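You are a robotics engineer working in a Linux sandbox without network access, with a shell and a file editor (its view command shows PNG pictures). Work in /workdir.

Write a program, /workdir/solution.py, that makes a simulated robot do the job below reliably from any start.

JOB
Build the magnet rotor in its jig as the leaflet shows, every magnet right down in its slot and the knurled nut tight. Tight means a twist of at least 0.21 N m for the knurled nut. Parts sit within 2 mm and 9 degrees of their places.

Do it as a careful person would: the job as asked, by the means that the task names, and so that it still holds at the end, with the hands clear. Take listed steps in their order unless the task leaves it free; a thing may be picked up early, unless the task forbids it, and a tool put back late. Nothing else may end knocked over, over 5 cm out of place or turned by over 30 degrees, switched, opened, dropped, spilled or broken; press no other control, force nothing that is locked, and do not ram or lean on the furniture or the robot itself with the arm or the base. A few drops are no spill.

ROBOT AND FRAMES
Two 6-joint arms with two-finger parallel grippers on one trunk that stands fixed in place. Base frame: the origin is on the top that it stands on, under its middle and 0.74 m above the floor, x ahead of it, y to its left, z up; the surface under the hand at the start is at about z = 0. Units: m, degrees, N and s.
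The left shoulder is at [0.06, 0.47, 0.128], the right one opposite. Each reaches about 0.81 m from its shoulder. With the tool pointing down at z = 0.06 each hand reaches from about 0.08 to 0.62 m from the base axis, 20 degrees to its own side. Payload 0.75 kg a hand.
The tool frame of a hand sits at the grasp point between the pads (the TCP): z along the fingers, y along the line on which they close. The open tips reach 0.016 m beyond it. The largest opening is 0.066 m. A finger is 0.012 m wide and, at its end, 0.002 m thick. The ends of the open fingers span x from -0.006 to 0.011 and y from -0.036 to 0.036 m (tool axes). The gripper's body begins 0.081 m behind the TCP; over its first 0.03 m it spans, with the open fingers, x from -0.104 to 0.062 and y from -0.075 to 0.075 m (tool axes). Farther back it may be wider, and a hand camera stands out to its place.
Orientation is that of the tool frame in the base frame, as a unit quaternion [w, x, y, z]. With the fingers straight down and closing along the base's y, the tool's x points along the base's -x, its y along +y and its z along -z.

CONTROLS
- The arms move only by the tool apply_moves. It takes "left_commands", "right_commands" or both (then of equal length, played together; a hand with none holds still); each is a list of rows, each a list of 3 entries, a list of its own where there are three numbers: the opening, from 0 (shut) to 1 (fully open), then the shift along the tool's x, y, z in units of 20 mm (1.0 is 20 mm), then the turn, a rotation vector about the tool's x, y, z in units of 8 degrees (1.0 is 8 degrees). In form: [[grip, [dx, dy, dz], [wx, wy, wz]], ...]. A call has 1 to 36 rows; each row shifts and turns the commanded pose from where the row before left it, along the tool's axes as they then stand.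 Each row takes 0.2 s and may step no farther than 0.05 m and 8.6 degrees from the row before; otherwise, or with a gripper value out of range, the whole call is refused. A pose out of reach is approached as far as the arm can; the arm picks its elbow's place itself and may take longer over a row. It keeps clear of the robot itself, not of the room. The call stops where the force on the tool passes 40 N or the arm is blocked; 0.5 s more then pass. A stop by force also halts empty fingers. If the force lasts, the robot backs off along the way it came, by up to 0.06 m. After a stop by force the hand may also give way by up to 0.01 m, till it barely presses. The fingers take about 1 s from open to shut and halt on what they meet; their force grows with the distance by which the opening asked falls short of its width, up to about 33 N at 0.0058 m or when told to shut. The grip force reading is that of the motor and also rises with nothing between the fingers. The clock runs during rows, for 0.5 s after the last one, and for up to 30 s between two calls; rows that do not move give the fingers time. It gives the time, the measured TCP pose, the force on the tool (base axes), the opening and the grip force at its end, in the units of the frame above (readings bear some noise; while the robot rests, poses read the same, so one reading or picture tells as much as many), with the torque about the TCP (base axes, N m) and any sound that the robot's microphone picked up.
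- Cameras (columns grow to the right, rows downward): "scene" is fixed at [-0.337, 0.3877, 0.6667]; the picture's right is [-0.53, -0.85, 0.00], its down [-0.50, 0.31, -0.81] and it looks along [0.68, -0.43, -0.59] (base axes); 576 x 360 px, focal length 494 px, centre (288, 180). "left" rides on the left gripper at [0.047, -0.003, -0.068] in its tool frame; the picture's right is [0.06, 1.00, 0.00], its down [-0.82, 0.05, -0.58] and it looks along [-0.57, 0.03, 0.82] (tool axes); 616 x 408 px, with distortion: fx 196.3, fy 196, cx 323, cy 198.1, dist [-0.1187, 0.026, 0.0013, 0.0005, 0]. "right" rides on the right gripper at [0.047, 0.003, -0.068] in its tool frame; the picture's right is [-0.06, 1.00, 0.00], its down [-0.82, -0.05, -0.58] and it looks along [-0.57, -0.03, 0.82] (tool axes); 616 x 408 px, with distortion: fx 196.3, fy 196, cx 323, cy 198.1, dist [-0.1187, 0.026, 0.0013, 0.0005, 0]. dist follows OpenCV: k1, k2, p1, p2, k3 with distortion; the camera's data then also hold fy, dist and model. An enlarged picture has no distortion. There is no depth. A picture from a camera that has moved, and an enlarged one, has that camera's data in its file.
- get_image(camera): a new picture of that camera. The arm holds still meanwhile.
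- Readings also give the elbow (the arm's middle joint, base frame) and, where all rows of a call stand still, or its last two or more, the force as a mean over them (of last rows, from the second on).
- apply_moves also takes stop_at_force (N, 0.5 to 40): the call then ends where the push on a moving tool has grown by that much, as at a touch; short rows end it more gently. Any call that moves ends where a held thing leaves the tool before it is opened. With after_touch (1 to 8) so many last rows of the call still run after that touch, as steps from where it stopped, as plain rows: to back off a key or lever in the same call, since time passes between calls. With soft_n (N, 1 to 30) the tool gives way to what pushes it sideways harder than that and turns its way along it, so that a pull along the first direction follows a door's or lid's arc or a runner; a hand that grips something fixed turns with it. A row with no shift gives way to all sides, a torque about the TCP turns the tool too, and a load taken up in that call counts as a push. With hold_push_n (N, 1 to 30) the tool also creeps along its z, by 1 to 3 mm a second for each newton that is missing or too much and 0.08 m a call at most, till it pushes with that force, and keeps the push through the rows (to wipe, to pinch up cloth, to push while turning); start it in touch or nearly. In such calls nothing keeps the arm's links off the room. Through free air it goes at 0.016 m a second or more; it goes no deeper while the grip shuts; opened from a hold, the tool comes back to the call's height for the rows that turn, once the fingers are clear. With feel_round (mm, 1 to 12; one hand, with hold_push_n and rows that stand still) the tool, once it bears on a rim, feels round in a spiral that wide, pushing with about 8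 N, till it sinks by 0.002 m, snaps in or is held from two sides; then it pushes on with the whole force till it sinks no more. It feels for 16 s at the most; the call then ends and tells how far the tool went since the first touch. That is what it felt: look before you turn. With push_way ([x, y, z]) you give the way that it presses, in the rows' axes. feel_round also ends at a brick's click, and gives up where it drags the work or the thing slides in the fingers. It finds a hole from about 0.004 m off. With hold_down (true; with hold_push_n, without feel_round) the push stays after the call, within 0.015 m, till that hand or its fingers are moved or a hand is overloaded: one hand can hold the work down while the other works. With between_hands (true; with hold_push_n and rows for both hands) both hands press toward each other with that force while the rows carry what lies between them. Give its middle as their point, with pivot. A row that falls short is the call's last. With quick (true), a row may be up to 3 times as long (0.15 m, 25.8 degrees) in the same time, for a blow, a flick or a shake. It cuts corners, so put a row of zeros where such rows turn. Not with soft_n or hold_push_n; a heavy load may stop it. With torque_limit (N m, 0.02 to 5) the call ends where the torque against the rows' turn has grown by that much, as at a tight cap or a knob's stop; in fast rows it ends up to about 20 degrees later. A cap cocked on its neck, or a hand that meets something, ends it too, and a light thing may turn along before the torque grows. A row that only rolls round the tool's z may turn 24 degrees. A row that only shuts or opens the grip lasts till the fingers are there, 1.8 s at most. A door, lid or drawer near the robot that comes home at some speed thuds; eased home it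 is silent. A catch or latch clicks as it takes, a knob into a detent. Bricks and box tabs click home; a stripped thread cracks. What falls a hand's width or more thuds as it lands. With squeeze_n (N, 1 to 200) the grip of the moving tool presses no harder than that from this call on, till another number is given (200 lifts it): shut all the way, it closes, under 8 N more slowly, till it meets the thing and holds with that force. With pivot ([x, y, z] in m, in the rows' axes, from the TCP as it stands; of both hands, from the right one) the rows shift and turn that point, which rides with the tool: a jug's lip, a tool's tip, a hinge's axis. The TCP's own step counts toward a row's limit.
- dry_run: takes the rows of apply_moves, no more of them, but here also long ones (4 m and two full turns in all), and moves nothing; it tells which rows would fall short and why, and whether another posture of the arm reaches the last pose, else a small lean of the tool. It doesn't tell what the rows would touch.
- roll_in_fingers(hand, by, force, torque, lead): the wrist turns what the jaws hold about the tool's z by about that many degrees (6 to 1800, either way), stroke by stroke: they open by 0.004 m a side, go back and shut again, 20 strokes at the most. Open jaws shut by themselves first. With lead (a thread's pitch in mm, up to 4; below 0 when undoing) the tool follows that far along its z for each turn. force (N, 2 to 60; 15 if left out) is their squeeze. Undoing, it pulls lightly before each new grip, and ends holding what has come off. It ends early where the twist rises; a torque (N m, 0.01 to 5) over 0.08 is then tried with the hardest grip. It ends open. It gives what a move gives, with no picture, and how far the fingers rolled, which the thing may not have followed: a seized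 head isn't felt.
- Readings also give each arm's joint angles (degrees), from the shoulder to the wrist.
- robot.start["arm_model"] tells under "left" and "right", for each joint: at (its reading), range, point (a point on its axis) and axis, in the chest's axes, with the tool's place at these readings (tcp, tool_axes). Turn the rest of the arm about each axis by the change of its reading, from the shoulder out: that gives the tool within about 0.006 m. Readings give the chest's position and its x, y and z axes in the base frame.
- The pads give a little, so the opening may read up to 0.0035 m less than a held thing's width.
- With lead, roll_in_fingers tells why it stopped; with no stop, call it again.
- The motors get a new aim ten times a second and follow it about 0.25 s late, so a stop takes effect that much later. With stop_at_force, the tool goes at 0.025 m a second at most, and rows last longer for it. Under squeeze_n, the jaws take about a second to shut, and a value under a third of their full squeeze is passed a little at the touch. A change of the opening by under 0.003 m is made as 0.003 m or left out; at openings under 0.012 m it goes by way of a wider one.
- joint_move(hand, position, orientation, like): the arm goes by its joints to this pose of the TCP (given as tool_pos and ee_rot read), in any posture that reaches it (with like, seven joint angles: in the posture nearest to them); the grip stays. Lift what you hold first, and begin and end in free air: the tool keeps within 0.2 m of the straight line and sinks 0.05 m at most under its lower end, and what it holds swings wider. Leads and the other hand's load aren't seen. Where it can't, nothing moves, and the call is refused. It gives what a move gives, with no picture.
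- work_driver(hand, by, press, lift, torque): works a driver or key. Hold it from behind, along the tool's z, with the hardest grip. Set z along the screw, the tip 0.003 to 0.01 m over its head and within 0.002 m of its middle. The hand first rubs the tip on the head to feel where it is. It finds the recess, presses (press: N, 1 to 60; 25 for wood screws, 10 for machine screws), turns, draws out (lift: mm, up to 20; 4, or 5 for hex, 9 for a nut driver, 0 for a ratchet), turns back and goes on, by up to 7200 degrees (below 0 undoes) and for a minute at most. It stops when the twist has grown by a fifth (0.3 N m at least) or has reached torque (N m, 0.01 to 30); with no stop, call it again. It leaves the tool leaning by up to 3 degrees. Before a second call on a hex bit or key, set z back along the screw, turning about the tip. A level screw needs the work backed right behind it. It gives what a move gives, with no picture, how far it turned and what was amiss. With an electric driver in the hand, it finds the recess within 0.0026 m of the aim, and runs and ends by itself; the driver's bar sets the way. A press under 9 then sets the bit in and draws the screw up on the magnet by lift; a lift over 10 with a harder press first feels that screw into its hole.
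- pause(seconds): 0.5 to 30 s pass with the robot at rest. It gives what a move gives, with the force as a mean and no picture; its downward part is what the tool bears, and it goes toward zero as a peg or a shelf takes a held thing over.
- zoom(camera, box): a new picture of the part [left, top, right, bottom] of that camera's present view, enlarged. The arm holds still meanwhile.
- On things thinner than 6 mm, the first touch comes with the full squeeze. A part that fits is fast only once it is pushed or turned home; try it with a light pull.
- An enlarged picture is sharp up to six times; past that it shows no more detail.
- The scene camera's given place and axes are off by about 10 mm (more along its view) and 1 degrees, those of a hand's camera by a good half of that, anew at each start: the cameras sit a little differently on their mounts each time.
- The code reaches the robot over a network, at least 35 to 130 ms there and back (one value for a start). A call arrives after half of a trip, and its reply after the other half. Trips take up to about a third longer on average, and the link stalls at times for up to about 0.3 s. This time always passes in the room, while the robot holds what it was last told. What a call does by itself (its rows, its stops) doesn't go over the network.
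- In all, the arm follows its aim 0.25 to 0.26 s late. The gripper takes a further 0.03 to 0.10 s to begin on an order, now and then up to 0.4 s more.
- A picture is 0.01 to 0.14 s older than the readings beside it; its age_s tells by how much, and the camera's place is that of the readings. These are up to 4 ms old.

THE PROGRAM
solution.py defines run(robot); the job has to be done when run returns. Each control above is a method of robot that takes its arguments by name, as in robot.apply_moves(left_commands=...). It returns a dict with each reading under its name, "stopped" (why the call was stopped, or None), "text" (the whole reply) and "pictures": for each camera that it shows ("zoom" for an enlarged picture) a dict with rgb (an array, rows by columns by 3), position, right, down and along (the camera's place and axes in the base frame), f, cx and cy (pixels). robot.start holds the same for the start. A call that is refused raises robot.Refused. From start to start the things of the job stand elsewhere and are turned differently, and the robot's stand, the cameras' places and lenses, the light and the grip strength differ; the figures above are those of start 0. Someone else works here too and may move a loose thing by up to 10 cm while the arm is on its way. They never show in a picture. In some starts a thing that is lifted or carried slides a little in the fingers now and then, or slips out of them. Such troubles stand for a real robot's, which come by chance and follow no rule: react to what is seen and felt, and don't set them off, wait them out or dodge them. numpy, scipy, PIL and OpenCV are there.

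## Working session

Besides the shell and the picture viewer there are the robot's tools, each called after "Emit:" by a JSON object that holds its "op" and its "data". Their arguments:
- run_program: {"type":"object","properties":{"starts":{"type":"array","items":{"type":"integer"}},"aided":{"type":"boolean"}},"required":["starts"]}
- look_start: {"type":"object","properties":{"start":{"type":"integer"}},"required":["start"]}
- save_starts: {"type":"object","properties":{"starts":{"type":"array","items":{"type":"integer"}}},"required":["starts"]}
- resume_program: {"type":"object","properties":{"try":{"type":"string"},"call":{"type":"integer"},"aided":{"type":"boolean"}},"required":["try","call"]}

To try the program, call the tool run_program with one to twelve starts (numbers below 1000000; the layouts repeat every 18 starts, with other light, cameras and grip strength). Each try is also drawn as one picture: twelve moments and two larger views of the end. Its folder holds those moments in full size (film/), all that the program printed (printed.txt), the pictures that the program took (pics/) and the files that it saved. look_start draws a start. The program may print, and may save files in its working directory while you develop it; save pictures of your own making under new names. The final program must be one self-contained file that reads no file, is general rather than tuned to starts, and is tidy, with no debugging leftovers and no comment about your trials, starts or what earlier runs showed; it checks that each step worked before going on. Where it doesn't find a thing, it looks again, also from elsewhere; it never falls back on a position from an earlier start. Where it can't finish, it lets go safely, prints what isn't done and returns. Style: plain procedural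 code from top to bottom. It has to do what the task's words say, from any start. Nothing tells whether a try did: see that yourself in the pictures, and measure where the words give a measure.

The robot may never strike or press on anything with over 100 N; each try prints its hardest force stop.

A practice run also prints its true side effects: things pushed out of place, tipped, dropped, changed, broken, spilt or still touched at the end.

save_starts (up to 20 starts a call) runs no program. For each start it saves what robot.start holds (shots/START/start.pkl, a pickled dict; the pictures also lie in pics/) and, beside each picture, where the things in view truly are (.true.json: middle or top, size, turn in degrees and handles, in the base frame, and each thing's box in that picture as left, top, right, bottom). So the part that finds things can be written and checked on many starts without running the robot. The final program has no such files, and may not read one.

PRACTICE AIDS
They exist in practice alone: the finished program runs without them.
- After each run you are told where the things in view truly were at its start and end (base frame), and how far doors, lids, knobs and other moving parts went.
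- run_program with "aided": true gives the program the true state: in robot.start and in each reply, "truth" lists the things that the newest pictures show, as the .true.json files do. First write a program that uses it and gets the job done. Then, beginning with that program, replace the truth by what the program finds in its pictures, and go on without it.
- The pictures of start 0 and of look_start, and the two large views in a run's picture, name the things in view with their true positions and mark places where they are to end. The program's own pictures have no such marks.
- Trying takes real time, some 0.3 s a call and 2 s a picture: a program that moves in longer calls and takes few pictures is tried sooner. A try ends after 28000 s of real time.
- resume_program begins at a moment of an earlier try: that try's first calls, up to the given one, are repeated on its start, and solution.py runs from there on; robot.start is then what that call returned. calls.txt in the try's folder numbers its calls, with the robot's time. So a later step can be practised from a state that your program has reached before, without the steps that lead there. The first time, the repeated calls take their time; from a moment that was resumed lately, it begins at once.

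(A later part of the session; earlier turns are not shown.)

```bash
cd /workdir/dev; cat s/d_shapes.py s/e_vision.py
```

```text
# ---------------------------------------------------------------- shapes
# An edge is a row of a point and a direction; a solid is rows of bounding planes.

def ring(radius, z, count=40):
    a = (np.arange(count) + 0.5) * 2 * np.pi / count
    c, s = np.cos(a), np.sin(a)
    return np.c_[radius * c, radius * s, 0 * a + z, -s, c, 0 * a]


def line(p, q, count=10):
    p, q = np.array(p, float), np.array(q, float)
    shares = np.linspace(0.1, 0.9, count)[:, None]
    return np.c_[p + shares * (q - p), np.tile(unit(q - p), (count, 1))]


def placed(T, edges):
    return np.c_[apply(T, edges[:, :3]), edges[:, 3:] @ T[:3, :3].T]


def rectangle(x, y, length, width, z, count=6):
    corners = [(x + a * length / 2, y + b * width / 2, z) for a, b in ((1, -1), (1, 1), (-1, 1), (-1, -1))]
    return np.vstack([line(corners[i - 1], corners[i], count) for i in range(4)])


def double_d(radius, flats, z, count=36):
    arcs, x = ring(radius, z, count), np.sqrt(radius ** 2 - flats ** 2 / 4)
    lines = [line((x, y, z), (-x, y, z), 2 * count // 9) for y in (flats / 2, -flats / 2)]
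    return np.vstack([arcs[abs(arcs[:, 1]) < 0.45 * flats]] + lines)


def flanks(radius, low, high, eye, count=10, flats=1e3):
    """The two lines that bound an upright cylinder as seen from the eye."""
    towards = np.arctan2(eye[1], eye[0])
    spread = np.arccos(min(1, radius / norm(eye[:2])))
    lines = []
    for a in (towards - spread, towards + spread):
        y = np.clip(radius * np.sin(a), -flats / 2, flats / 2)
        x = np.sign(np.cos(a)) * np.sqrt(radius ** 2 - y ** 2)
        lines.append(line((x, y, low), (x, y, high), count))
    return np.vstack(lines)


def outline(corners, eye, step=1.0):
    """The edges that bound a convex body as seen from the eye."""
    rays = (corners - eye) @ turn_onto([0, 0, 1], corners.mean(0) - eye)[:3, :3]
    hull = corners[cv2.convexHull(np.float32(1000 * rays[:, :2] / rays[:, 2:]), returnPoints=False)[:, 0]]
    return np.vstack([line(p, q, int(norm(p - q) / step))
                      for p, q in zip(hull, np.roll(hull, 1, 0)) if norm(p - q) > 2 * step])


def drum(radius, low, high, flats=1e3):
    """The corners of an upright cylinder."""
    return np.vstack([ring(radius, z, 24)[:, :3] for z in (low, high)]).clip([-1e3, -flats / 2, -1e3], [1e3, flats / 2, 1e3])


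def solid(corners):
    return np.unique(np.round(ConvexHull(corners).equations * [1, 1, 1, -1], 5), axis=0)


def corners_of(xs, ys, zs):
    return np.array([(x, y, z) for x in xs for y in ys for z in zs], float)


def moved(T, solids):
    return [np.c_[s[:, :3] @ T[:3, :3].T, s[:, 3] + s[:, :3] @ T[:3, :3].T @ T[:3, 3]] for s in solids]


def hidden(points, eye, solids):
    """Which points lie behind or within one of the solids."""
    behind = np.zeros(len(points), bool)
    for planes in solids:
        slope = (eye - points) @ planes[:, :3].T + 1e-9
        meet = (planes[:, 3] - 0.06 - points @ planes[:, :3].T) / slope
        behind |= np.where(slope < 0, meet, 0).max(1).clip(0) < np.where(slope > 0, meet, 1).min(1).clip(max=1)
    return behind


def within(points, solids, depth=0):
    """Which points lie so deep within one of the solids."""
    return np.any([(points @ planes[:, :3].T < planes[:, 3] - depth).all(1) for planes in solids], axis=0)


def jig_edges(eye):
    return np.vstack([ring(21, 28, 80), double_d(7.16, 9.2, 28), rectangle(0, 0, 110, 80, 6.3, 20),
                      rectangle(0, -32, 62.1, 9.2, 8.3, 10)])


def shaft_edges(eye):
    return np.vstack([double_d(7.03, 9.1, 0), flanks(7.03, 0, 20, eye, 10, 9.1), ring(11, 20), ring(11, 26.55),
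                      flanks(11, 20, 26.5, eye, 4), flanks(6.9, 28, 64, eye, 16, 10.67),
                      double_d(6.9, 10.67, 64.2), flanks(4.97, 66, 82, eye), ring(3.77, 84, 24)])


def plate_edges(eye):
    rim = np.vstack([ring(29, 0.4, 64), ring(29, 3.6, 64)])
    near = rim[:, :2] @ eye[:2] > 29 ** 2
    return np.vstack([rim[near == ((rim[:, 2] < 2) == (eye[2] > 2))], ring(7.25, 3.3 if eye[2] > 2 else 0.7, 24)])


def core_edges(eye):
    slots = np.vstack([rectangle(14, 0, 5.35, 19.35, 0, 4), rectangle(22.5, 0, 5.35, 13.35, 0, 4)])
    face = np.vstack([placed(rz(a), slots) for a in (0, 90, 180, 270)] + [double_d(7.1, 10.85, 0)])
    return np.vstack([placed(at(z=30 * (eye[2] > 15)), face), ring(29, 0, 64), ring(29, 30, 64),
                      flanks(29, 0, 30, eye)])


def nut_edges(eye):
    return np.vstack([ring(14.8, 6.6, 60), ring(14.8, 15.4, 60), ring(9.9, 0.4), flanks(14.9, 7, 15, eye, 6),
                      flanks(10, 0.5, 6, eye, 4), ring(5.3, 16 * (eye[2] > 8), 30)])


def part(name, body, **facts):
    corners = np.vstack(body)
    return dict(dict(name=name, body=body, solids=[solid(lump) for lump in body], corners=corners,
                     height=round(corners[:, 2].max()), raised=0, most_tilt=90, play=[1, 5, 5],
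                     step=30, reach=15, slips=[]), **facts)


def magnet_shape(name, width, on_faces):
    corners = np.vstack([corners_of((-x, x), (-y, y), (15 - z, 15 + z)) for x, y, z in
                         np.array([width / 2, 2.47, 14.88]) - 0.9 * (1 - np.eye(3))])
    return part(name, [corners], width=width, radius=20, edges=lambda eye: outline(corners, eye, 0.8),
                period=180, two_ended=True, colour="dark", tilts=[0], fallen=[30, 60, 90], sure=0.8, most_tilt=-22.5,
                play=[1, 5, 1], grip_height=24,
                grips=[(0, 4.8, on_faces), (180, 4.8, on_faces), (90, width, 0), (270, width, 0)])


def finger_shape(width):
    """The fingers in the frame of their tips, at this opening."""
    y = width / 2 - 0.05
    upper, lower, outer = np.array([[5.05, y, 0], [-5.05, y, 0], [5.05, y + 1.6, 0]])
    edges = np.vstack([line(upper, lower, 24), line(lower, lower + 22 * np.array([-0.345, 0.1, -1]), 30),
                       line(outer, outer + 12 * np.array([0.21, 0.46, -1]), 30), line(upper, outer, 3)])
    wedge = np.vstack([corners_of((-5.4, 5.4), (y - 0.3, y + 2), [0.3]),
                       corners_of((-27, 18), (y + 5.7, y + 31), [-60])])
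    both = np.vstack([edges, edges * [1, -1, 1, 1, -1, 1]])
    return dict(edges=lambda eye: both, solids=[], wedges=[solid(wedge), solid(wedge * [1, -1, 1])])


def tray_edges(eye):
    edges = np.vstack([placed(T, shape["edges"](apply(inv(T), eye))[::2]) for shape, T in TRAY_SLOTS])
    return edges[edges[:, 2] > 15]


def round_grips(width):
    return [(yaw, width, 0) for yaw in range(0, 360, 15)]


# A part's frame lies in the middle of its lower end as it is built in. tilts and fallen list how it may lie.
# A grip is a turn about its axis, the width there and a cost.
JIG = dict(name="jig", height=28, radius=70, edges=jig_edges, solids=[solid(drum(21, 8, 28))])
SHAFT = part("shaft", [drum(7.03, 0, 20, 9.1), drum(11, 20, 26.55), drum(6.9, 26, 64.2, 10.67), drum(4.7, 64, 83.6)],
             radius=46, edges=shaft_edges, period=180, two_ended=False, tilts=[0], fallen=[96, 80, 64], step=15,
             colour="grey", coloured=[drum(11, 25, 26.55), drum(4.9, 64, 84)], sure=0.55, seated=0.33,
             most_tilt=5,
             play=[0.4, 5, 0.15], grip_height=38,
             grips=[(yaw, (10.7, 13.8)[yaw % 180 > 0], 4 * (yaw % 180 > 0)) for yaw in range(0, 360, 30)])
SHOULDER = dict(height=140, edges=lambda eye: double_d(6.9, 10.67, 64.2, 72), solids=SHAFT["solids"][2:],
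                colour="grey", body=[drum(6.9, 64, 65, 10.67), drum(4.9, 64, 84)])
PLATE = part("plate", [drum(29, 0, 4)], radius=31, edges=plate_edges, solids=[], period=0, two_ended=True,
             colour="brass", tilts=[0], raised=16, fallen=[15, 30], sure=0.85, seated=0.88, grip_height=2, grips=round_grips(58))
CORE = part("core", [drum(29, 0, 30)], radius=34, edges=core_edges, period=180, two_ended=True,
            colour="grey", tilts=[0], fallen=[12, 90], sure=0.62, seated=0.55, grip_height=22, grips=round_grips(58))
NUT = part("nut", [drum(14.7, 6.6, 15.5), drum(9.9, 0.4, 7)], radius=18, edges=nut_edges, period=0, two_ended=False,
           colour="dark", tilts=[0, 20, 40, 60, 90, 130, 155, 180], fallen=[], sure=0.7, seated=0.5, grip_height=11,
           grips=round_grips(29.6))
WIDE = magnet_shape("wide magnet", 18.9, 15)
NARROW = magnet_shape("narrow magnet", 12.9, 0)
TRAY_SLOTS = [(shape, at(x, y, 4)) for shape, y in ((WIDE, 30), (NARROW, -30)) for x in (-66, -22, 22, 66)]
TRAY = part("tray", [apply(T, shape["corners"]).clip([-99, -99, 15]) for shape, T in TRAY_SLOTS], radius=90,
            edges=tray_edges, solids=[], period=360, colour="dark", tilts=[0], raised=15, fallen=[], sure=0.85,
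            step=6, reach=48, slips=[at(x) @ rz(yaw) for x in (-44, 0, 44) for yaw in (0, 180)])

# ---------------------------------------------------------------- measuring in pictures

def view_of(picture, camera):
    rgb = picture["rgb"]
    image = cv2.GaussianBlur(16 * np.sqrt(np.float32(rgb) + 4), (0, 0), 0.8)
    return dict(rgb=rgb, image=image, f=picture["f"], middle=np.array([picture["cx"], picture["cy"]]) - 0.5,
                camera=camera, covers=[], fingers=[])


def zoom(arm, box):
    """An enlarged part of a hand camera's picture, with the camera's true pose."""
    picture = STATE["robot"].zoom(camera=arm["hand"], box=[int(n) for n in box])["pictures"]["zoom"]
    view = view_of(picture, tip_pose(arm) @ arm["mount"])
    return with_fingers(dict(view, q=arm["q"]), arm)


def with_fingers(view, arm):
    """A picture in which what lies behind an arm's fingers counts as covered."""
    wedges = moved(tip_pose(arm), finger_shape(arm["width"])["wedges"])
    return dict(view, covers=view["covers"] + wedges, fingers=view["fingers"] + wedges)


def look(arm, point, radius):
    """An enlarged picture of what lies round a point."""
    lens, size = arm["lens"], np.array(arm["size"])
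    ball = np.vstack([placed(turn, ring(radius, 0, 12))[:, :3] for turn in (rx(0), rx(90), ry(90))])
    ball += apply(inv(tip_pose(arm) @ arm["mount"]), point)
    ball[:, 2] = np.maximum(ball[:, 2], 0.55 * norm(ball[:, :2], axis=1) + 1)
    matrix = np.array([[lens["f"], 0, lens["cx"]], [0, lens["fy"], lens["cy"]], [0, 0, 1]])
    pixels = cv2.projectPoints(ball, np.zeros(3), np.zeros(3), matrix, np.array(lens["dist"], float))[0][:, 0]
    low = np.clip(pixels.min(0), 0, size - 40)
    return zoom(arm, np.r_[low, np.clip(pixels.max(0), low + 40, size)])


def look_at(arm, shape, T, margin=6):
    return look(arm, middle_of(shape, T), shape["radius"] + margin)


def middle_of(shape, T):
    return apply(T, [0, 0, shape["height"] / 2])


def project(view, T, edges):
    """The pixels of edge points and the edges' normals in the picture."""
    edges = placed(inv(view["camera"]) @ T, edges)
    rays = edges[:, :2] / np.maximum(edges[:, 2:3], 1)
    along = edges[:, 3:5] - rays * edges[:, 5:]
    along /= norm(along, axis=1)[:, None] + 1e-12
    return rays * view["f"] + view["middle"], np.c_[along[:, 1], -along[:, 0]]


def pixels_of(view, points):
    rays = apply(inv(view["camera"]), points)
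    return rays[:, :2] / np.maximum(rays[:, 2:], 1) * view["f"] + view["middle"]


def in_picture(view, pixels):
    return ((pixels > 3) & (pixels < np.array(view["rgb"].shape[1::-1]) - 4)).all(1)


def in_sight(view, points):
    return in_picture(view, pixels_of(view, points)) & ~hidden(points, view["camera"][:3, 3], view["covers"])


def seen_edges(view, shape, T):
    eye = apply(inv(T), view["camera"][:3, 3])
    edges = shape["edges"](eye)
    return edges[~hidden(edges[:, :3], eye, shape["solids"] + moved(inv(T), view["covers"]))]


def nearest_edges(view, pixels, normals, reach):
    """How far along each normal the picture shows an edge, and whether it shows one."""
    steps = np.arange(-reach - 1, reach + 1.01, 0.5)
    profile = 0
    for aside in (-1.5, 0, 1.5):
        grid = np.float32((pixels + aside * normals[:, ::-1] * [1, -1])[:, None] + steps[:, None] * normals[:, None])
        profile += cv2.remap(view["image"], grid, None, cv2.INTER_LINEAR, borderMode=cv2.BORDER_REPLICATE) / 3
    slope, steps = norm(profile[:, 2:] - profile[:, :-2], axis=2), steps[2:-2]
    before, here, after = slope[:, :-2], slope[:, 1:-1], slope[:, 2:]
    merit = np.where((here >= before) & (here > after), here * np.exp(-(steps / reach) ** 2), 0)
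    best = np.arange(len(pixels)), merit.argmax(1)
    bend = np.minimum(before[best] - 2 * here[best] + after[best], -1e-6)
    offsets = steps[best[1]] + np.clip(0.25 * (before[best] - after[best]) / bend, -0.5, 0.5)
    return offsets, (merit[best] > 0) & (here[best] > 2.5)


def fit(views, shape, T, spread, expected=None, frame=None, reaches=(10, 7, 5, 3, 2, 2)):
    """Move a shape from T onto its edges; gives the pose and the share of edges that match.

    spread tells how far it may lie from the expected pose: three turns, then three shifts,
    in the axes of frame or else in its own.
    """
    expected = T if expected is None else expected
    own = np.eye(4) if frame is None else inv(frame) @ expected
    change = np.kron(np.eye(2), own[:3, :3])
    change[3:, :3] = np.cross(own[:3, 3], own[:3, :3].T).T
    stiffness = change.T @ np.diag(1 / np.r_[np.radians(spread[:3]), spread[3:]] ** 2) @ change
    sizes = np.array([view["f"] / apply(inv(view["camera"]), T[:3, 3])[2] for view in views])
    for reach in reaches:
        rows, misses, count = [np.zeros((0, 6))], [np.zeros(0)], 0
        for view, scale in zip(views, sizes.min() / sizes):
            edges = seen_edges(view, shape, T)
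            pixels, normals = project(view, T, edges)
            inside = in_picture(view, pixels)
            if inside.any():
                offsets, found = nearest_edges(view, pixels[inside], normals[inside], reach)
                points, normals = edges[inside][found, :3], normals[inside][found]
                local = inv(view["camera"]) @ T
                rays = apply(local, points)
                pull = np.c_[normals, -(normals * rays[:, :2]).sum(1) / rays[:, 2]] * view["f"] / rays[:, 2:]
                pull = pull @ local[:3, :3]
                rows.append(scale * np.c_[np.cross(points, pull), pull])
                misses.append(scale * offsets[found])
                count += inside.sum()
        J, misses, x = np.vstack(rows), np.concatenate(misses), np.zeros(6)
        away = inv(expected) @ T
        away = np.r_[rotvec(away), away[:3, 3]]
        for _ in range(6):
            weights = 1 / (1 + ((misses - J @ x) / max(0.6, reach / 4)) ** 2)
            x = np.linalg.solve(J.T @ (J * weights[:, None]) + stiffness, J.T @ (weights * misses) - stiffness @ away)
        T = T @ twist(x)
    return T, (abs(misses - J @ x) < 1).sum() / max(count, 30)


def edge_maps(view, shrink):
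    """For eight directions, how clearly each pixel of the shrunken picture lies on such an edge."""
    if shrink not in view:
        small = cv2.resize(view["image"], None, fx=1 / shrink, fy=1 / shrink, interpolation=cv2.INTER_AREA)
        small = cv2.GaussianBlur(small, (0, 0), 0.8)
        gx, gy = cv2.Sobel(small, -1, 1, 0), cv2.Sobel(small, -1, 0, 1)
        slopes = np.array([norm(gx * np.float32(np.cos(a)) + gy * np.float32(np.sin(a)), axis=2)
                           for a in np.arange(8) * np.pi / 8])
        view[shrink] = (slopes - np.roll(slopes, 4, 0)) / (slopes.max(0) + 25)
    return view[shrink]


def colour_map(view, colour, shrink):
    """How well each pixel of the shrunken picture has a colour, from -0.5 to 0.5; 0 where it is covered."""
    if (colour, shrink) not in view:
        small = cv2.resize(np.float32(view["rgb"]), None, fx=1 / shrink, fy=1 / shrink, interpolation=cv2.INTER_AREA)
        red, green, blue = np.log(small + 8).transpose(2, 0, 1)
        greenness, warmth = green - (red + blue) / 2, red - blue
        if (greenness > 0.3).mean() > 0.03:
            warmth -= np.median(warmth[greenness > 0.3]) + 0.3
        table = np.minimum((greenness - 0.19) / 0.16, (0.15 - warmth) / 0.2)
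        grey = np.minimum(-table, (0.14 - warmth) / 0.12)
        maps = dict(table=table, grey=grey, brass=(warmth - 0.55) / 0.3,
                    dark=np.maximum(np.minimum(-table, (4.6 - green - np.maximum(warmth - 0.1, 0) * 4) / 0.4),
                                    (3.65 - green) / 0.3))
        pixels = (np.dstack(np.indices(green.shape)[::-1]).reshape(-1, 2) + 0.5) * shrink - 0.5
        rays = np.c_[(pixels - view["middle"]) / view["f"], np.ones(len(pixels))]
        covered = hidden(apply(view["camera"], 400 * rays), view["camera"][:3, 3], view["fingers"])
        view[colour, shrink] = np.float32(maps[colour].clip(-0.5, 0.5) * ~covered.reshape(green.shape))
    return view[colour, shrink]


def edge_match(view, shape, T, reach, shrink):
    """The score of a shape's edges for each shift of up to reach pixels of the shrunken picture."""
    pixels, normals = project(view, T, seen_edges(view, shape, T))
    count = len(seen_edges(dict(view, covers=[]), shape, T))
    maps, total = edge_maps(view, shrink), np.zeros((2 * reach + 1, 2 * reach + 1), np.float32)
    directions = np.int32(np.round(np.arctan2(normals[:, 1], normals[:, 0]) * 8 / np.pi)) % 8
    corners = np.int32(np.round(np.clip((pixels + 0.5) / shrink - 0.5, -1e4, 1e4))) - reach
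    for (x, y), direction in zip(corners.tolist(), directions.tolist()):
        piece = maps[direction, max(y, 0):max(y + 2 * reach + 1, 0), max(x, 0):max(x + 2 * reach + 1, 0)]
        total[max(-y, 0):max(-y, 0) + piece.shape[0], max(-x, 0):max(-x, 0) + piece.shape[1]] += piece
    return total / max(len(pixels), 0.6 * count, 20)


def colour_match(view, shape, T, reach, shrink):
    """Likewise, by how much more of a part's colour lies within its outline than in a band round it."""
    def outlines(lumps):
        return [((pixels_of(view, apply(T, lump)) + 0.5) / shrink - 0.5).clip(-300, 600) for lump in lumps]

    def filled(lumps):
        mask = np.zeros(size[::-1], np.uint8)
        for pixels in outlines(lumps):
            cv2.fillConvexPoly(mask, cv2.convexHull(np.int32(16 * (pixels - low))), 1, shift=4)
        return mask
    band = int(np.clip(3 * view["f"] / norm((T - view["camera"])[:3, 3]) / shrink, 2, 8))
    pixels = np.vstack(outlines(shape["body"]))
    low = np.int32(pixels.min(0)) - band - 1
    size = np.int32(pixels.max(0)) + band + 2 - low
    whole = filled(shape["body"])
    inside = filled(shape["coloured"]) if "coloured" in shape and T[2, 2] > 0.7 else whole
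    around = cv2.dilate(whole, cv2.getStructuringElement(cv2.MORPH_ELLIPSE, (2 * band + 1,) * 2)) - whole
    rim = inside - cv2.erode(inside, np.ones((2 * band + 1,) * 2))
    weights = (inside / (inside.sum() + 1) + rim / (rim.sum() + 1)) / 2 - around / (around.sum() + 1)
    piece = cv2.warpAffine(colour_map(view, shape["colour"], shrink), np.c_[np.eye(2), reach - low],
                           (size + 2 * reach).tolist(), flags=cv2.INTER_NEAREST)
    return cv2.matchTemplate(piece, np.float32(weights), cv2.TM_CCORR)


def match(view, shape, T, reach, shrink):
    """A shape's score by its edges and, where it has one, by its colour."""
    score = edge_match(view, shape, T, reach, shrink)
    return score + 0.6 * colour_match(view, shape, T, reach, shrink) if "colour" in shape else score


def snap(view, shape, poses, reach, level=False, shrink=3):
    """The best of some poses, shifted by up to reach across the line of sight (or level), and its score."""
    best, camera = (poses[0], -1), view["camera"]
    for T in poses:
        middle = apply(T, [0, 0, shape.get("height", 0) / 2])
        ray = apply(inv(camera), middle)
        if ray[2] < 20:
            continue
        pixels = int(reach * view["f"] / ray[2] / shrink) + 1
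        scores = match(view, shape, T, pixels, shrink)
        row, column = np.unravel_index(scores.argmax(), scores.shape)
        if scores[row, column] > best[1]:
            way = camera[:3, :3] @ (ray + np.array([column - pixels, row - pixels, 0]) * shrink * ray[2] / view["f"])
            if level and way[2] < -1:
                way = way * (middle[2] - camera[2, 3]) / way[2]
            best = at(*(camera[:3, 3] + way - middle)) @ T, scores[row, column]
    return best


def search(views, shape, poses, shifts, shrink=3, slack=0):
    """The pose and shift that match several pictures best, and the score; the pictures may disagree by slack pixels."""
    best = poses[0], -1
    for T in poses:
        middle, total = middle_of(shape, T)[None], 0
        for view in views:
            steps = np.int32(np.round((pixels_of(view, middle + shifts) - pixels_of(view, middle)) / shrink))
            reach = min(int(abs(steps).max()), 150)
            scores = match(view, shape, T, reach, shrink)
            scores = 0.3 * scores + 0.7 * cv2.dilate(scores, np.ones((2 * slack + 1,) * 2))
            total += scores[tuple(np.clip(steps + reach, 0, 2 * reach).T[::-1])] / len(views)
        if total.max() > best[1]:
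            best = at(*shifts[total.argmax()]) @ T, total.max()
    return best


def at_depths(view, T, shares):
    """A pose at several distances along its line of sight."""
    return [at(*(T[:3, 3] - view["camera"][:3, 3]) * share) @ T for share in shares]
```

```bash
cd /workdir/dev; cat s/f_calib.py s/g_find.py
```

```text
# ---------------------------------------------------------------- calibration

HAND = np.vstack([corners_of((-108, 72), (-75, 75), [-96]), corners_of((-134, 72), (-75, 75), (-126, -180))])
MAST = np.array([(x - 0.25 * max(z - 70, 0), 0, z) for x in range(-300, 1, 50) for z in range(0, 500, 25)])


def finger_points(opening, depths, slant=0.46):
    """Points on the fingers so far behind their tips, in the frame of these; the outer faces have the full slant."""
    return np.array([(x, side * (opening / 2 + 2 + slant * depth), -depth)
                     for depth in depths for x in (-5 - 0.37 * depth, 0, 5 + 0.22 * depth) for side in (-1, 1)])


def hand_points(opening):
    """Points on the ends of the fingers (24 of them) and on the hand's body."""
    return np.vstack([finger_points(opening, (0, 8, 16, 28)), HAND, HAND * [1, 0, 1], HAND * [1, 0.5, 1]])


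def leaning(towards, by):
    """The turn that leans the hand by so many degrees, its back going towards a heading."""
    return rz(towards) @ ry(by) @ rz(-towards)


def forwardmost(T):
    """How far ahead the foot of a backward leaning board must be to clear the hand."""
    corners = apply(T, HAND)
    return (corners[:, 0] - 0.45 * corners[:, 2]).max()


def gap(T, points):
    """How far some points keep from the body of a hand whose fingertips are at T."""
    points = apply(inv(T), points)
    return norm(points - np.clip(points, [-134, -75, -220], [72, 75, -70]), axis=1).min()


def off_body(arm, T):
    """How far the hand keeps from the arm's own foot and from the mast and what lies behind it."""
    foot = apply(inv(T), [*apply(arm["chest"], arm["points"][0])[:2], 15])
    return min(gap(T, MAST), norm(foot - np.clip(foot, [-17, -50, -240], [13, 50, -30])) - 105)


def facing(arm, point, turn, distance):
    """The pose with this turn from which the camera sees a point clear of the fingers."""
    return at(*point) @ turn @ at(*-(arm["mount"][:3, 3] + distance * unit([-0.2, 0, 1])))


def lookouts(arm, point, distances, leans, lowest):
    """The poses within reach, with their joint readings, from which the camera sees a point."""
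    found = []
    for lean in leans:
        for towards in range(0, 360, 60 if lean else 360):
            for yaw in range(0, 360, 45):
                for distance in distances:
                    T = facing(arm, point, leaning(towards, lean) @ rz(yaw) @ DOWN, distance)
                    T = at(z=max(0, lowest - T[2, 3])) @ T
                    eye = apply(T, arm["mount"][:3, 3])
                    if (forwardmost(T) < STATE["jig"][0, 3] + 40 and off_body(arm, T) > 70
                            and not hidden((point + 35 * unit(eye - point))[None], eye, STATE["built"])[0]):
                        found.append((T, joints_for(arm, T)))
    return [(T, q) for T, q in found if q is not None]


def find_jig(arm):
    """The jig's pose, looked for from several places; None if it isn't seen."""
    for x, y in ((240, 75), (200, 0), (200, 170), (300, 120)):
        if not swing(arm, facing(arm, [x, y, 0], rz(-90) @ DOWN, 290), still=2):
            continue
        view = look(arm, [x, y, 0], 130)
        T, _ = snap(view, JIG, [at(x, y) @ rz(yaw) for yaw in range(0, 180, 5)], 130, level=True)
        view = look_at(arm, JIG, measure_jig(view, T, 25)[0], 15)
        T, share = max((measure_jig(view, T @ rz(yaw), 30) for yaw in (0, 180)), key=lambda found: found[1])
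        DEBUG(view, JIG, T, share)
        if share > 0.55:
            return at(*T[:2, 3]) @ rz(heading(T))
    return None


def measure_jig(view, T, reach):
    poses = [near @ rz(yaw) for near in at_depths(view, T, np.arange(-0.12, 0.12, 0.025)) for yaw in (-6, -3, 0, 3, 6)]
    return fit([view], JIG, snap(view, JIG, poses, reach)[0], [20] * 6, reaches=(12, 10, 8, 5, 3, 2, 2))


def measure_fingers(arm, views):
    """The fingertips' pose in the camera's frame; the lightest of several pictures sets them off best."""
    view = dict(views[0], camera=np.eye(4), covers=[], image=np.max([v["image"] for v in views], axis=0))
    shape, expected = finger_shape(arm["width"]), inv(arm["read_mount"]) @ at(*TIP)
    poses = [T @ rz(yaw) for T in at_depths(view, expected, np.arange(-0.15, 0.15, 0.008)) for yaw in (-1, 0, 1)]
    T, _ = snap(view, shape, poses, 18, shrink=2)
    return fit([view], shape, T, [1, 1, 1, 10, 10, 10], reaches=(8, 6, 4, 3, 2, 2))


def misfit(T, spread):
    return np.r_[np.degrees(rotvec(T)), T[:3, 3]] / spread


def adjust(arm, jig, sights, fingers=None):
    """Solve for the joint offsets, the camera's mount and the jig's pose in the arm's own frame; gives the mean miss."""
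    marks = np.vstack([ring(21, 28, 6)[:, :3], corners_of((-55, 55), (-40, 40), [6.3])])

    def misses(x):
        offsets, mount, place = np.r_[0, x[:5]], arm["read_mount"] @ twist(x[5:11]), jig @ twist(x[11:])
        terms = []
        for q, seen in sights:
            due, shown = apply(inv(forward(arm, q + offsets)[0] @ mount) @ place, marks), apply(seen, marks)
            terms.append((due - shown * due[:, 2:] / shown[:, 2:])[:, :2].ravel() / 0.4)
        if fingers is not None:
            terms.append(misfit(at(*-TIP) @ mount @ fingers, [0.5, 1.5, 0.05, 0.05, 0.05, 0.05]))
        return np.concatenate(terms + [np.degrees(x[:5]) / [0.5, 0.7, 3, 2, 3], np.degrees(x[5:8]), x[8:11] / 6,
                                       np.degrees(x[11:14]) / [0.2, 0.2, 10], x[14:] / [30, 30, 8]])
    x = least_squares(misses, np.zeros(17), method="lm", ftol=1e-4).x
    arm["offsets"], arm["mount"] = np.r_[0, x[:5]], at(*-TIP) @ arm["read_mount"] @ twist(x[5:11])
    arm["base"] = jig @ inv(jig @ twist(x[11:]))
    return 0.4 * np.sqrt(np.mean(misses(x)[:20 * len(sights)] ** 2))


def calibrate(arm, jig):
    """Look at the jig from many sides and correct the arm's readings by it."""
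    sights, finger_views, visited = [], [], []
    weights = np.array([4, 3, 3, 1.5, 1.5, 0.6])
    for count in (1, 2, 8):
        options, chosen = lookouts(arm, middle_of(JIG, jig), (190, 260), (0, 20, 35), 125), []
        while len(chosen) < count:
            chosen.append(max(options, key=lambda option: min(
                [norm((option[1] - q) * weights) for q in visited], default=-norm(option[1] - arm["q"]))))
            visited.append(chosen[-1][1])
        while chosen:
            T, q = chosen.pop(int(np.argmin([abs(q - arm["q"]).max() for _, q in chosen])))
            if not swing(arm, tip_pose(arm, q) if joints_for(arm, T) is None else T, still=2):
                continue
            view = look_at(arm, JIG, jig, 5 if sights else 25)
            seen, share = measure_jig(view, jig, 50)
            DEBUG(view, JIG, seen, share)
            if share > 0.55:
                sights.append((view["q"], inv(view["camera"]) @ seen))
                adjust(arm, jig, sights)
            if len(chosen) % 3 == 0:
                finger_views.append(zoom(arm, [200, 100, 450, 266]))
    fingers, share = measure_fingers(arm, finger_views)
    DEBUG(dict(finger_views[0], camera=np.eye(4), covers=[]), finger_shape(arm["width"]), fingers, share)
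    miss = adjust(arm, jig, sights, fingers if share > 0.5 else None)
    say("calibrated", len(sights), "%.2f %.2f" % (share, miss))
    return len(sights) > 5 and share > 0.5 and miss < 0.7


def anchor(jig):
    """Shift the common frame so that both shoulders stand where the robot tells; gives the jig's pose in it."""
    told = np.array([apply(arm["chest"], arm["points"][0]) for arm in ARMS.values()])
    found = np.array([apply(arm["base"], point) for arm, point in zip(ARMS.values(), told)])
    turn = turn_onto((found[0] - found[1]) * [1, 1, 0], (told[0] - told[1]) * [1, 1, 0])
    shift = at(*(told.mean(0) - apply(turn, found.mean(0)))[:2]) @ turn
    for arm in ARMS.values():
        arm["base"] = shift @ arm["base"]
    return shift @ jig


# ---------------------------------------------------------------- finding the parts

CARRY = 135
CORE_FACE = 69.5
FLOOR = corners_of(range(-150, 600, 3), range(-500, 700, 3), [0])
PARK = {"left": at(170, 390, 200) @ rz(-90) @ DOWN, "right": at(170, -390, 200) @ rz(90) @ DOWN}


def rise(arm, height=CARRY):
    """Lift the hand straight up, drawing it in where it would run out of reach."""
    here = tip_pose(arm)
    inward = unit((apply(arm["chest"], arm["points"][0]) - here[:3, 3]) * [1, 1, 0])
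    if here[2, 3] < height - 5:
        any(move(arm, at(*inward * by) @ at(z=height - here[2, 3]) @ here, still=0) for by in (0, 15, 40))
    if arm["halted"] and tip_pose(arm)[2, 3] > CARRY - 30:
        joint_move(arm, arm["command"])


def travel(arm, T):
    """Go to T over all that stands on the table."""
    rise(arm)
    if not swing(arm, at(z=max(0, CARRY - T[2, 3])) @ T, still=1 + (T[2, 3] >= CARRY)):
        return False
    return T[2, 3] >= CARRY or move(arm, T, still=2)


def park(arm):
    if norm(tip_pose(arm)[:3, 3] - PARK[arm["hand"]][:3, 3]) > 40:
        travel(arm, PARK[arm["hand"]])


def other(arm):
    return ARMS["left" if arm["hand"] == "right" else "right"]


def make_way(arm, point):
    """Park the other arm unless it keeps well to its own side of a point."""
    aside = apply(tip_pose(other(arm)), hand_points(66))[:, 1] - point[1]
    if (aside * (1 if arm["hand"] == "right" else -1)).min() < 190:
        park(other(arm))


def visit(arm, point, distance, leans):
    """Go to the nearest lookout on a point, with the first of these leans that is in reach."""
    for lean in leans:
        options = lookouts(arm, point, [distance], [lean], CARRY)
        if options:
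            return travel(arm, min(options, key=lambda option: abs(option[1] - arm["q"]).max()
                                   + max(0, abs(option[1][5]) - 2))[0])
    return False


def shown(view, colour, points):
    """The colour map's values at those points that are in sight, and which these are."""
    seen = np.flatnonzero(in_sight(view, points))
    x, y = np.int32(pixels_of(view, points[seen]) / 3).T
    return colour_map(view, colour, 3)[y, x], seen


def mark_bare(views):
    """Note where these pictures show the bare table and where they show something else."""
    bare = np.zeros(len(FLOOR), bool)
    for view in views:
        values, seen = shown(view, "table", FLOOR)
        bare[seen] |= values > 0
        STATE["bare"][seen] = bare[seen]


def survey():
    """Picture the whole work area from above with both hand cameras, from other places each time."""
    views, aside = [], (0, -40, 40)[STATE["surveys"] % 3]
    for hand, rows in (("right", (-260, -100)), ("left", (60, 220, 380, 520))):
        arm = ARMS[hand]
        park(other(arm))
        rise(arm)
        set_grip(arm, 66)
        for i, y in enumerate(rows):
            for x in (90, 250, 410)[::(-1) ** i]:
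                point = [x + aside / 2, y + aside, 0]
                if norm((point - apply(arm["chest"], arm["points"][0]))[:2]) > 120:
                    if visit(arm, point, 320, (0, 15, 30, 45)):
                        views.append(look(arm, point, 130))
                        DEBUG(views[-1], None, None, tag="survey")
    STATE.update(views=views, surveys=STATE["surveys"] + 1, taken=[])
    mark_bare(views)


def under(shape, T, margin):
    """Which points of the table lie under a part or within a margin round it."""
    sides = ConvexHull(apply(T, shape["corners"])[:, :2]).equations
    return (FLOOR[:, :2] @ sides[:, :2].T + sides[:, 2]).max(1) < margin


def free_room(without=False):
    """A function of points: how far each is from the nearest place where the table isn't bare."""
    bare = cv2.medianBlur(np.uint8(STATE["bare"] | without).reshape(250, 400), 3)
    room = 3 * cv2.distanceTransform(bare, cv2.DIST_L2, 3)
    return lambda points: room[tuple(np.clip(np.int32((points - FLOOR[0])[:, :2] / 3 + 0.5), 0, [249, 399]).T)]


def views_round(place, radius, distance=220, slope=42, count=2):
    """Pictures of a place from several sides."""
    arm, views = ARMS["left" if place[1] > -20 else "right"], []
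    park(other(arm))
    options = lookouts(arm, place, [distance], (15, 30, 45), CARRY)

    def cost(option):
        ray = apply(option[0], arm["mount"][:3, 3]) - place
        alike = sum(max(0, 1.5 * slope - angle_between(ray, view["camera"][:3, 3] - place)) for view in views)
        return abs(angle_between(ray, [0, 0, 1]) - slope) + alike + 6 * abs(option[1] - arm["q"]).max()
    while options and len(views) < count:
        if travel(arm, options.pop(int(np.argmin([cost(option) for option in options])))[0]):
            views.append(look(arm, place, radius))
    return views


def on_core(point):
    return point[2] > CORE_FACE - 3


def tilt_of(T):
    return angle_between(T[:3, 2], [0, 0, 1])


def leans(T):
    return 5 < tilt_of(T) < 175


def bottom_of(shape, T):
    return apply(T, shape["corners"])[:, 2].min()


def about_middle(shape, T, turn):
    return at(*middle_of(shape, T)) @ turn @ at(*-middle_of(shape, T)) @ T


def rest_poses(shape, fallen, step):
    """The ways in which a part may lie, with its middle over the origin."""
    poses, period = [], max(shape["period"], 1)
    for tilt in shape["tilts"] + shape["fallen"] * fallen:
        lying = tilt and "width" in shape
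        for yaw in range(0, 180, step // 2) if lying and tilt == 90 else range(0, 360 if tilt % 180 else period, step):
            for spin in range(0, 180, 45 if step < 30 else 90) if lying else [0]:
                T = rz(yaw) @ rx(tilt) @ rz(spin) @ at(z=-shape["height"] / 2)
                poses.append(at(z=shape["raised"] * (not fallen) - bottom_of(shape, T)) @ T)
    return poses


def best_rest(views, shape, place, fallen, reach, step, shrink):
    """The pose round a place that the pictures agree on best, and its score."""
    across = np.arange(-reach, reach + 1, 1.5)
    shifts = corners_of(across, across, np.arange(-3, 22 if fallen else 4, 1.5))
    ground = at(*place[:2], CORE_FACE * on_core(place))
    found = [search(views, shape, [ground @ rest], shifts, shrink, 1) for rest in rest_poses(shape, fallen, step)]
    return sorted(found, key=lambda one: 0.02 * leans(one[0]) - one[1])


def nearness(place, near):
    """A factor for how likely a part is to have got to a place from where it was last seen."""
    return 1 if near is None else np.clip(1.2 - norm((place - near[:3, 3])[:2]) / 550, 0.75, 1)


def candidates(views, shape, fallen, near):
    """Where some pictures show things like this part, the likeliest first."""
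    poses, spacing, hits = rest_poses(shape, fallen, 2 * shape["step"]), 3 * shape["reach"], []
    grid = corners_of(range(-40, 600, spacing), range(-420, 680, spacing), [middle_of(shape, poses[0])[2]])
    for view in views:
        busy = cv2.dilate(cv2.blur(colour_map(view, shape["colour"], 3), (3, 3)), np.ones((spacing // 2,) * 2)) > 0.2
        seen = grid[in_sight(view, grid)]
        for place, (x, y) in zip(seen, np.int32(pixels_of(view, seen) / 3)):
            if busy[y, x]:
                hits.append(snap(view, shape, [at(*place[:2]) @ rest for rest in poses], 0.55 * spacing, True))
    places, found = [], []
    for T, _ in sorted(hits, key=lambda hit: -hit[1] * nearness(hit[0][:3, 3], near)):
        place = middle_of(shape, T)
        seeing = [view for view in views if in_sight(view, apply(T, shape["corners"])).mean() > 0.7]
        if seeing and is_loose(shape, T) and len(places) < 20 and all(norm((place - p)[:2]) > 12 for p in places):
            places.append(place)
            T, score = best_rest(seeing, shape, place, fallen, shape["reach"], shape["step"], 3)[0]
            found.append((T, score * nearness(place, near) * len(seeing) / (len(seeing) + 0.2)))
    found = sorted((one for one in found if is_loose(shape, one[0])), key=lambda one: -one[1])
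    say("candidates", shape["name"], *["%.2f(%d,%d,%d t%d)" % (s, *middle_of(shape, T), tilt_of(T)) for T, s in found[:5]])
    return found


def is_loose(shape, T):
    """Whether a pose lies within the work area, clear of the mast, of what is built and of the plates' rests."""
    place = middle_of(shape, T)
    floor = STATE["bare"][norm((FLOOR - place)[:, :2], axis=1) < 75]
    return (place[0] > -30 and norm(place[:2]) > 62 and floor.sum() > 100
            and within(np.vstack([apply(T, shape["corners"]), [place] * 9]), STATE["built"], 2).mean() < 0.06
            and all(norm(place - middle_of(WIDE, slot)) > 9 for slot in STATE["waiting"])
            and (shape is PLATE or all(norm((place - rest)[:2]) > 16 for rest in STATE["rests"])))


def identify(views, shape, place, fallen, reach):
    """Fit a part round a place to close pictures; gives its pose, its score and the share of edges that match."""
    found, nudges = [], corners_of(*[np.arange(-3, 3.1, 1.0)] * 3)
    starts = [T for T, _ in best_rest(views, shape, place, fallen, reach, 2 * shape["step"] // 3, 5)[:3]]
    for T in starts + [starts[0] @ slip for slip in shape["slips"]]:
        for size in (10, 5):
            poses = [T] + [T @ rz(spin) for spin in range(0, shape["period"] * (shape["colour"] == "grey"), 2 * size)]
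            if leans(T):
                poses += [about_middle(shape, T, twist(np.r_[np.radians(turn), 0, 0, 0]))
                          for turn in corners_of(*[(-size, 0, size)] * 3)]
            else:
                poses += [T @ rz(spin) for spin in (-size, -size / 2, size / 2, size) if shape["period"]]
            T, score = search(views, shape, poses, nudges, 3, 1)
        found.append((score - 0.02 * leans(T), T))
    score, T = max(found, key=lambda one: one[0])
    views = [dict(view, camera=T @ inv(snap(view, shape, [T], 2, shrink=2)[0]) @ view["camera"]) for view in views]
    if shape is SHAFT and not leans(T):
        T = max((T @ rz(spin) for spin in range(0, 180, 5)),
                key=lambda P: sum(snap(view, SHOULDER, [P], 1.5, shrink=1)[1] for view in views))
    tilt = 6 if leans(T) else 0.03
    T, share = fit(views, shape, T, [tilt, tilt, 6, 1, 1, 1], frame=at(*middle_of(shape, T)), reaches=(5, 3, 2, 2))
    for view in views:
        DEBUG(view, shape, T, share)
    return T, score, share


def measure(view, shape, T, reach):
    """Fit a part that rests near T to one picture; gives its pose and the share of its edges that match."""
    turns = shape["period"] and not leans(T) and "width" not in shape
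    spins = (-6, -3, 0, 3, 6) if turns else [0]
    spread = [0.03, 0.03, 10 if turns else 0.4, 20, 20, 0.05 if shape is SHAFT else 1.2 if "width" in shape else 2]
    if "width" in shape and tilt_of(T) < 5:
        view = dict(view, covers=view["covers"] + moved(T, [solid(drum(150, -20, 10.8))]))
        shape = dict(shape, body=[shape["corners"].clip([-99, -99, 11])])
    T = snap(view, shape, [T @ rz(spin) for spin in spins], reach, True)[0]
    T, share = fit([view], shape, T, spread, frame=at(*middle_of(shape, T)))
    DEBUG(view, shape, T, share)
    return T, share


def sureness_of(shape, T, score, share):
    """How good a find is, 1 for a sure one; a dark part scores less on the jig's dark base."""
    propped = "width" in shape and 15 < tilt_of(T) % 90 < 75
    on_base = (abs(apply(inv(STATE["jig"]), middle_of(shape, T))[:2]) < [52, 37]).all() and 4 < bottom_of(shape, T) < 11
    sure = shape["sure"] * (0.68 if on_base and shape["colour"] == "dark" else 1)
    return score / sure * (0.55 + 0.6 * share - 0.15 * propped) * is_loose(shape, T)


def confirm(shape, place, fallen):
    """Look closely at a likely place; gives the pose of what is most like the part and its sureness."""
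    reach, best = 30 if on_core(place) else shape["reach"] + 3, (None, 0)
    for _ in range(2):
        views = views_round(place, shape["radius"] + reach + 2)
        if not views:
            break
        T, score, share = identify(views, shape, place, fallen, reach)
        say("confirm", shape["name"], middle_of(shape, T), "tilt %.0f score %.2f share %.2f" % (tilt_of(T), score, share))
        away, place = norm((middle_of(shape, T) - place)[:2]), middle_of(shape, T)
        if "width" in shape and identify(views, WIDE if shape is NARROW else NARROW, place, fallen, 6)[1] > score:
            share = 0
        for level in (0, shape["raised"], CORE_FACE):
            T = at(z=(level - bottom_of(shape, T)) * (abs(level - bottom_of(shape, T)) < 3.5)) @ T
        best = max(best, (T, sureness_of(shape, T, score, share)), key=lambda one: one[1])
        if away < 14 or score < 0.7 * shape["sure"] or best[1] > 1.25:
            break
    return best


def locate(shape, near=None):
    """Find a loose part: where it was last seen and round there, else in the survey, else in new surveys."""
    best = None, 0.8
    for attempt in range(0 if near is not None else 1, 5):
        fallen = near is not None or attempt > 2
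        if attempt == 0:
            places = [middle_of(shape, near)]
            if "width" in shape and norm((near - STATE["jig"])[:2, 3]) < 70:
                places.insert(0, apply(STATE["jig"], [0, 0, CORE_FACE + 8]))
        else:
            if attempt > 1:
                survey()
            views = STATE["views"]
            if attempt == 1 and near is not None:
                views = views_round(near[:3, 3], 150, 300, 22, 3)
                mark_bare(views)
            found = candidates(views, shape, fallen, near)
            places = [middle_of(shape, T) for T, score in found if score > 0.4 * shape["sure"]]
            places = [place for place in places if views is not STATE["views"]
                      or all(norm((place - taken)[:2]) > 20 for taken in STATE["taken"])][:attempt + 1]
        for place in places:
            T, sureness = confirm(shape, place, fallen)
            sureness *= nearness(place, near) if "width" in shape else 1
            if sureness > 1:
                return T
            best = max(best, (T, sureness), key=lambda one: one[1])
    if best[0] is None:
        raise Unfinished("the " + shape["name"] + " wasn't found")
    return best[0]
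```

```bash
cd /workdir/dev; cat mk.sh; ls; cat dbg.py 2>/dev/null; cat x9.py; cat rep.py; cat ed.py
```

```text
#!/bin/bash
cd /workdir/dev; cat s/*.py dbg.py $1 > /workdir/solution.py; python -m py_compile /workdir/solution.py
an2.py
an6.py
an6b.py
an7.py
an8.py
base0.py
dbg.py
dg.py
ds.py
e.py
ed.py
exp1.py
exp10.py
exp11.py
exp12.py
exp13.py
exp14.py
exp15.py
exp16.py
exp17.py
exp18.py
exp2.py
exp3.py
exp4.py
exp5.py
exp6.py
exp7.py
exp8.py
exp9.py
expb.py
expc.py
kin0.py
lib.py
main.py
md.py
meas1.py
meas2.py
meas3.py
meas4.py
meas5.py
mk.sh
ml.py
o1.txt
o2.txt
od.py
p1.py
p2.py
p3.py
p4.py
p5.py
p6.py
p7.py
p8.py
pl.py
rep.py
rp.py
rs.sh
s
s_v1
s_v2
s_v3
s_v4
sh.py
st.py
st2.py
st3.py
st4.py
t1.py
t10.py
t11.py
t12.py
t13.py
t14.py
t15.py
t16.py
t17.py
t18.py
t19.py
t2.py
t20.py
t21.py
t22.py
t23.py
t24.py
t25.py
t26.py
t27.py
t28.py
t29.py
t3.py
t30.py
t31.py
t32.py
t33.py
t34.py
t35.py
t36.py
t37.py
t38.py
t39.py
t4.py
t40.py
t41.py
t42.py
t43.py
t44.py
t45.py
t46.py
t47.py
t48.py
t49.py
t5.py
t6.py
t7.py
t8.py
t9.py
vis0.py
x.py
x10.py
x2.py
x3.py
x4.py
x5.py
x6.py
x7.py
x8.py
x9.py
import pickle
def draw(view,shape,T,gamma=.7,col=(255,0,0),im=None):
    if im is None: im=np.ascontiguousarray((255*(view['rgb']/255)**gamma).astype(np.uint8))
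    uv,_=project(view,T,seen_edges(view,shape,T))
    for u in uv:
        if abs(u).max()<3000: cv2.circle(im,(int(u[0]*16),int(u[1]*16)),14,col,-1,cv2.LINE_AA,4)
    return im
np.set_printoptions(linewidth=200,suppress=True,formatter={'float':'{:6.2f}'.format})
def six(T): return np.r_[np.degrees(rotvec(T)),T[:3,3]]
import os,time,sys,builtins
_OUT=[]
def print(*a,**k):
    if 'robot' not in STATE or not hasattr(STATE['robot'],'n'):return builtins.print(*a,**k)
    with open('out.txt','a') as f:builtins.print(*a,file=f)
LOG=[]
def slimr(r):return {k:({c:{a:b for a,b in p.items() if a!='rgb'} for c,p in v.items()} if k=='pictures' else v) for k,v in r.items() if k not in('text','truth')}
class Proxy:
    def __init__(s,r,n=0): LOG.append((n,'start',{},slimr(r.start)));s.r=r;s.n=n;s.start=r.start;s.Refused=r.Refused;s.truth=r.start.get('truth')
    def __getattr__(s,k):
        f=getattr(s.r,k)
        def g(**kw):
            s.n+=1;r=f(**kw)
            if r.get('truth'):s.truth=r['truth']
            LOG.append((s.n,k,kw,slimr(r)))
            if r.get('stopped'):print('  [call %d %s stopped: %s]'%(s.n,k,r['stopped']))
            return r
        return g
_N=[0]
def DEBUG(view,shape,T,share=None,tag=''):
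    if not hasattr(STATE.get('robot'),'n'):return
    os.makedirs('d',exist_ok=True);_N[0]+=1
    im=draw(view,shape,T) if shape else np.array(view['rgb'],order='C')
    name='%03d_c%d_%s%s'%(_N[0],STATE['robot'].n,shape.get('name','fingers').replace(' ','') if shape else '',tag)
    cv2.putText(im,name+(' %.2f'%share if share is not None else ''),(4,16),0,.55,(255,255,0),1,cv2.LINE_AA)
    cv2.imwrite('d/'+name+'.jpg',im[...,::-1],[1,88])
def checkpoint(name):
    st={k:v for k,v in STATE.items() if k not in('robot','views')};st['slots']=[(s['name'],T) for s,T in TRAY_SLOTS];st['reply']={k:v for k,v in st['reply'].items() if k!='pictures'}
    if 'views' in STATE:
        f=os.path.abspath('views%d.pkl'%STATE['surveys']);st['viewfile']=STATE.get('viewfile') if STATE.get('viewfile','').endswith('views%d.pkl'%STATE['surveys']) else f
        if st['viewfile']==f and not os.path.exists(f):pickle.dump([{k:x for k,x in v.items() if k in('rgb','f','middle','camera','covers','fingers','q')} for v in STATE['views']],open(f,'wb'))
    pickle.dump((st,{h:{k:v for k,v in a.items() if k!='part'} for h,a in ARMS.items()},STATE['robot'].n),open('ck_%s.pkl'%name,'wb'));print('CHECKPOINT',name,'call',STATE['robot'].n,'t',STATE['reply']['time'])
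def resume(robot,path):
    STATE['rests']=[]
    st,arms,n=pickle.load(open(path,'rb'));STATE.update(st);ARMS.update(arms);STATE['robot']=Proxy(robot,n)
    if 'slots' in st:TRAY_SLOTS[:]=[({'wide magnet':WIDE,'narrow magnet':NARROW}[k],T) for k,T in st['slots']]
    if 'viewfile' in st:STATE['views']=[dict(v,image=cv2.GaussianBlur(16*np.sqrt(np.float32(v['rgb'])+4),(0,0),.8)) for v in pickle.load(open(st['viewfile'],'rb'))]
def truth(name):
    return [t for t in STATE['robot'].truth if name in t['name']]
_T=[]
def trace(x):_T.append(x)
def say(*a):
    if 'robot' not in STATE:return
    if _T:print('    ',*_T);_T.clear()
    print('[%d %.0fs]'%(STATE['robot'].n,STATE['reply']['time']),*a)
import random
_fetch=fetch;_count={};_R=[]
def fetch(shape,T,hands,goals):
    arm,H,goal=_fetch(shape,T,hands,goals)
    if not _R:
        R=random.Random(str(STATE['reply']));_R.append(R)
        _R.append({(R.choice(['shaft','core','plate']),1),('wide magnet',R.choice([1,2,3,4])),('narrow magnet',R.choice([1,2,3,4])),R.choice([('nut',1),('nut',1),('plate',2)])})
    k=_count[shape['name']]=_count.get(shape['name'],0)+1
    if (shape['name'],k) in _R[1]:
        u=_R[0].choice([0,20,45,80])
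        if u:move(arm,at(z=u)@tip_pose(arm),still=0)
        say('DROP',shape['name'],u,tip_pose(arm)[:3,3])
        arm['held']=0;set_grip(arm,arm['width']+6)
        arm['held']=arm['load']=0;STATE['last seen']=at(*tip_pose(arm)[:2,3])
        raise Mishap('the part left the fingers (test)')
    return arm,H,goal
import sys,glob,re
for d in sorted(glob.glob('/workdir/runs/%s_start*'%sys.argv[1]),key=lambda d:int(d.split('start')[-1])):
    L=open(d+'/out.txt').read().split('\n');o=[];
    for l in L:
        if '=====' in l:o.append('|'+l.split('===== ')[1].split(' cpu')[0].replace('the ','').replace(' ','')[:6])
        elif 'peck ok' in l:o.append('.')
        elif ' felt ' in l:o.append('f')
        elif 'peck BLOCKED' in l:o.append('x')
        elif re.search('Trying again|While setting|may not be',l):o.append('<%s>'%l.split(': ')[1])
        elif 'MISSED' in l:o.append('m')
        elif 'stopped:' in l and 'torque grew' not in l and 'it sank and' not in l:o.append('<STOP %s>'%l.split()[1])
        elif re.search('Error|Unfinished|Refused|Not done',l):o.append('!!'+l[-70:])
        elif 'ALL DONE' in l:o.append(l)
        elif ' plan ' in l and 'False' in l:o.append('T')
    print(d.split('/')[-1],''.join(o))
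def sub(p,*pairs):
    p='/workdir/dev/s/'+p;s=open(p).read()
    for a,b in zip(pairs[::2],pairs[1::2]):
        assert a in s,(p,a)
        s=s.replace(a,b)
    open(p,'w').write(s)
```

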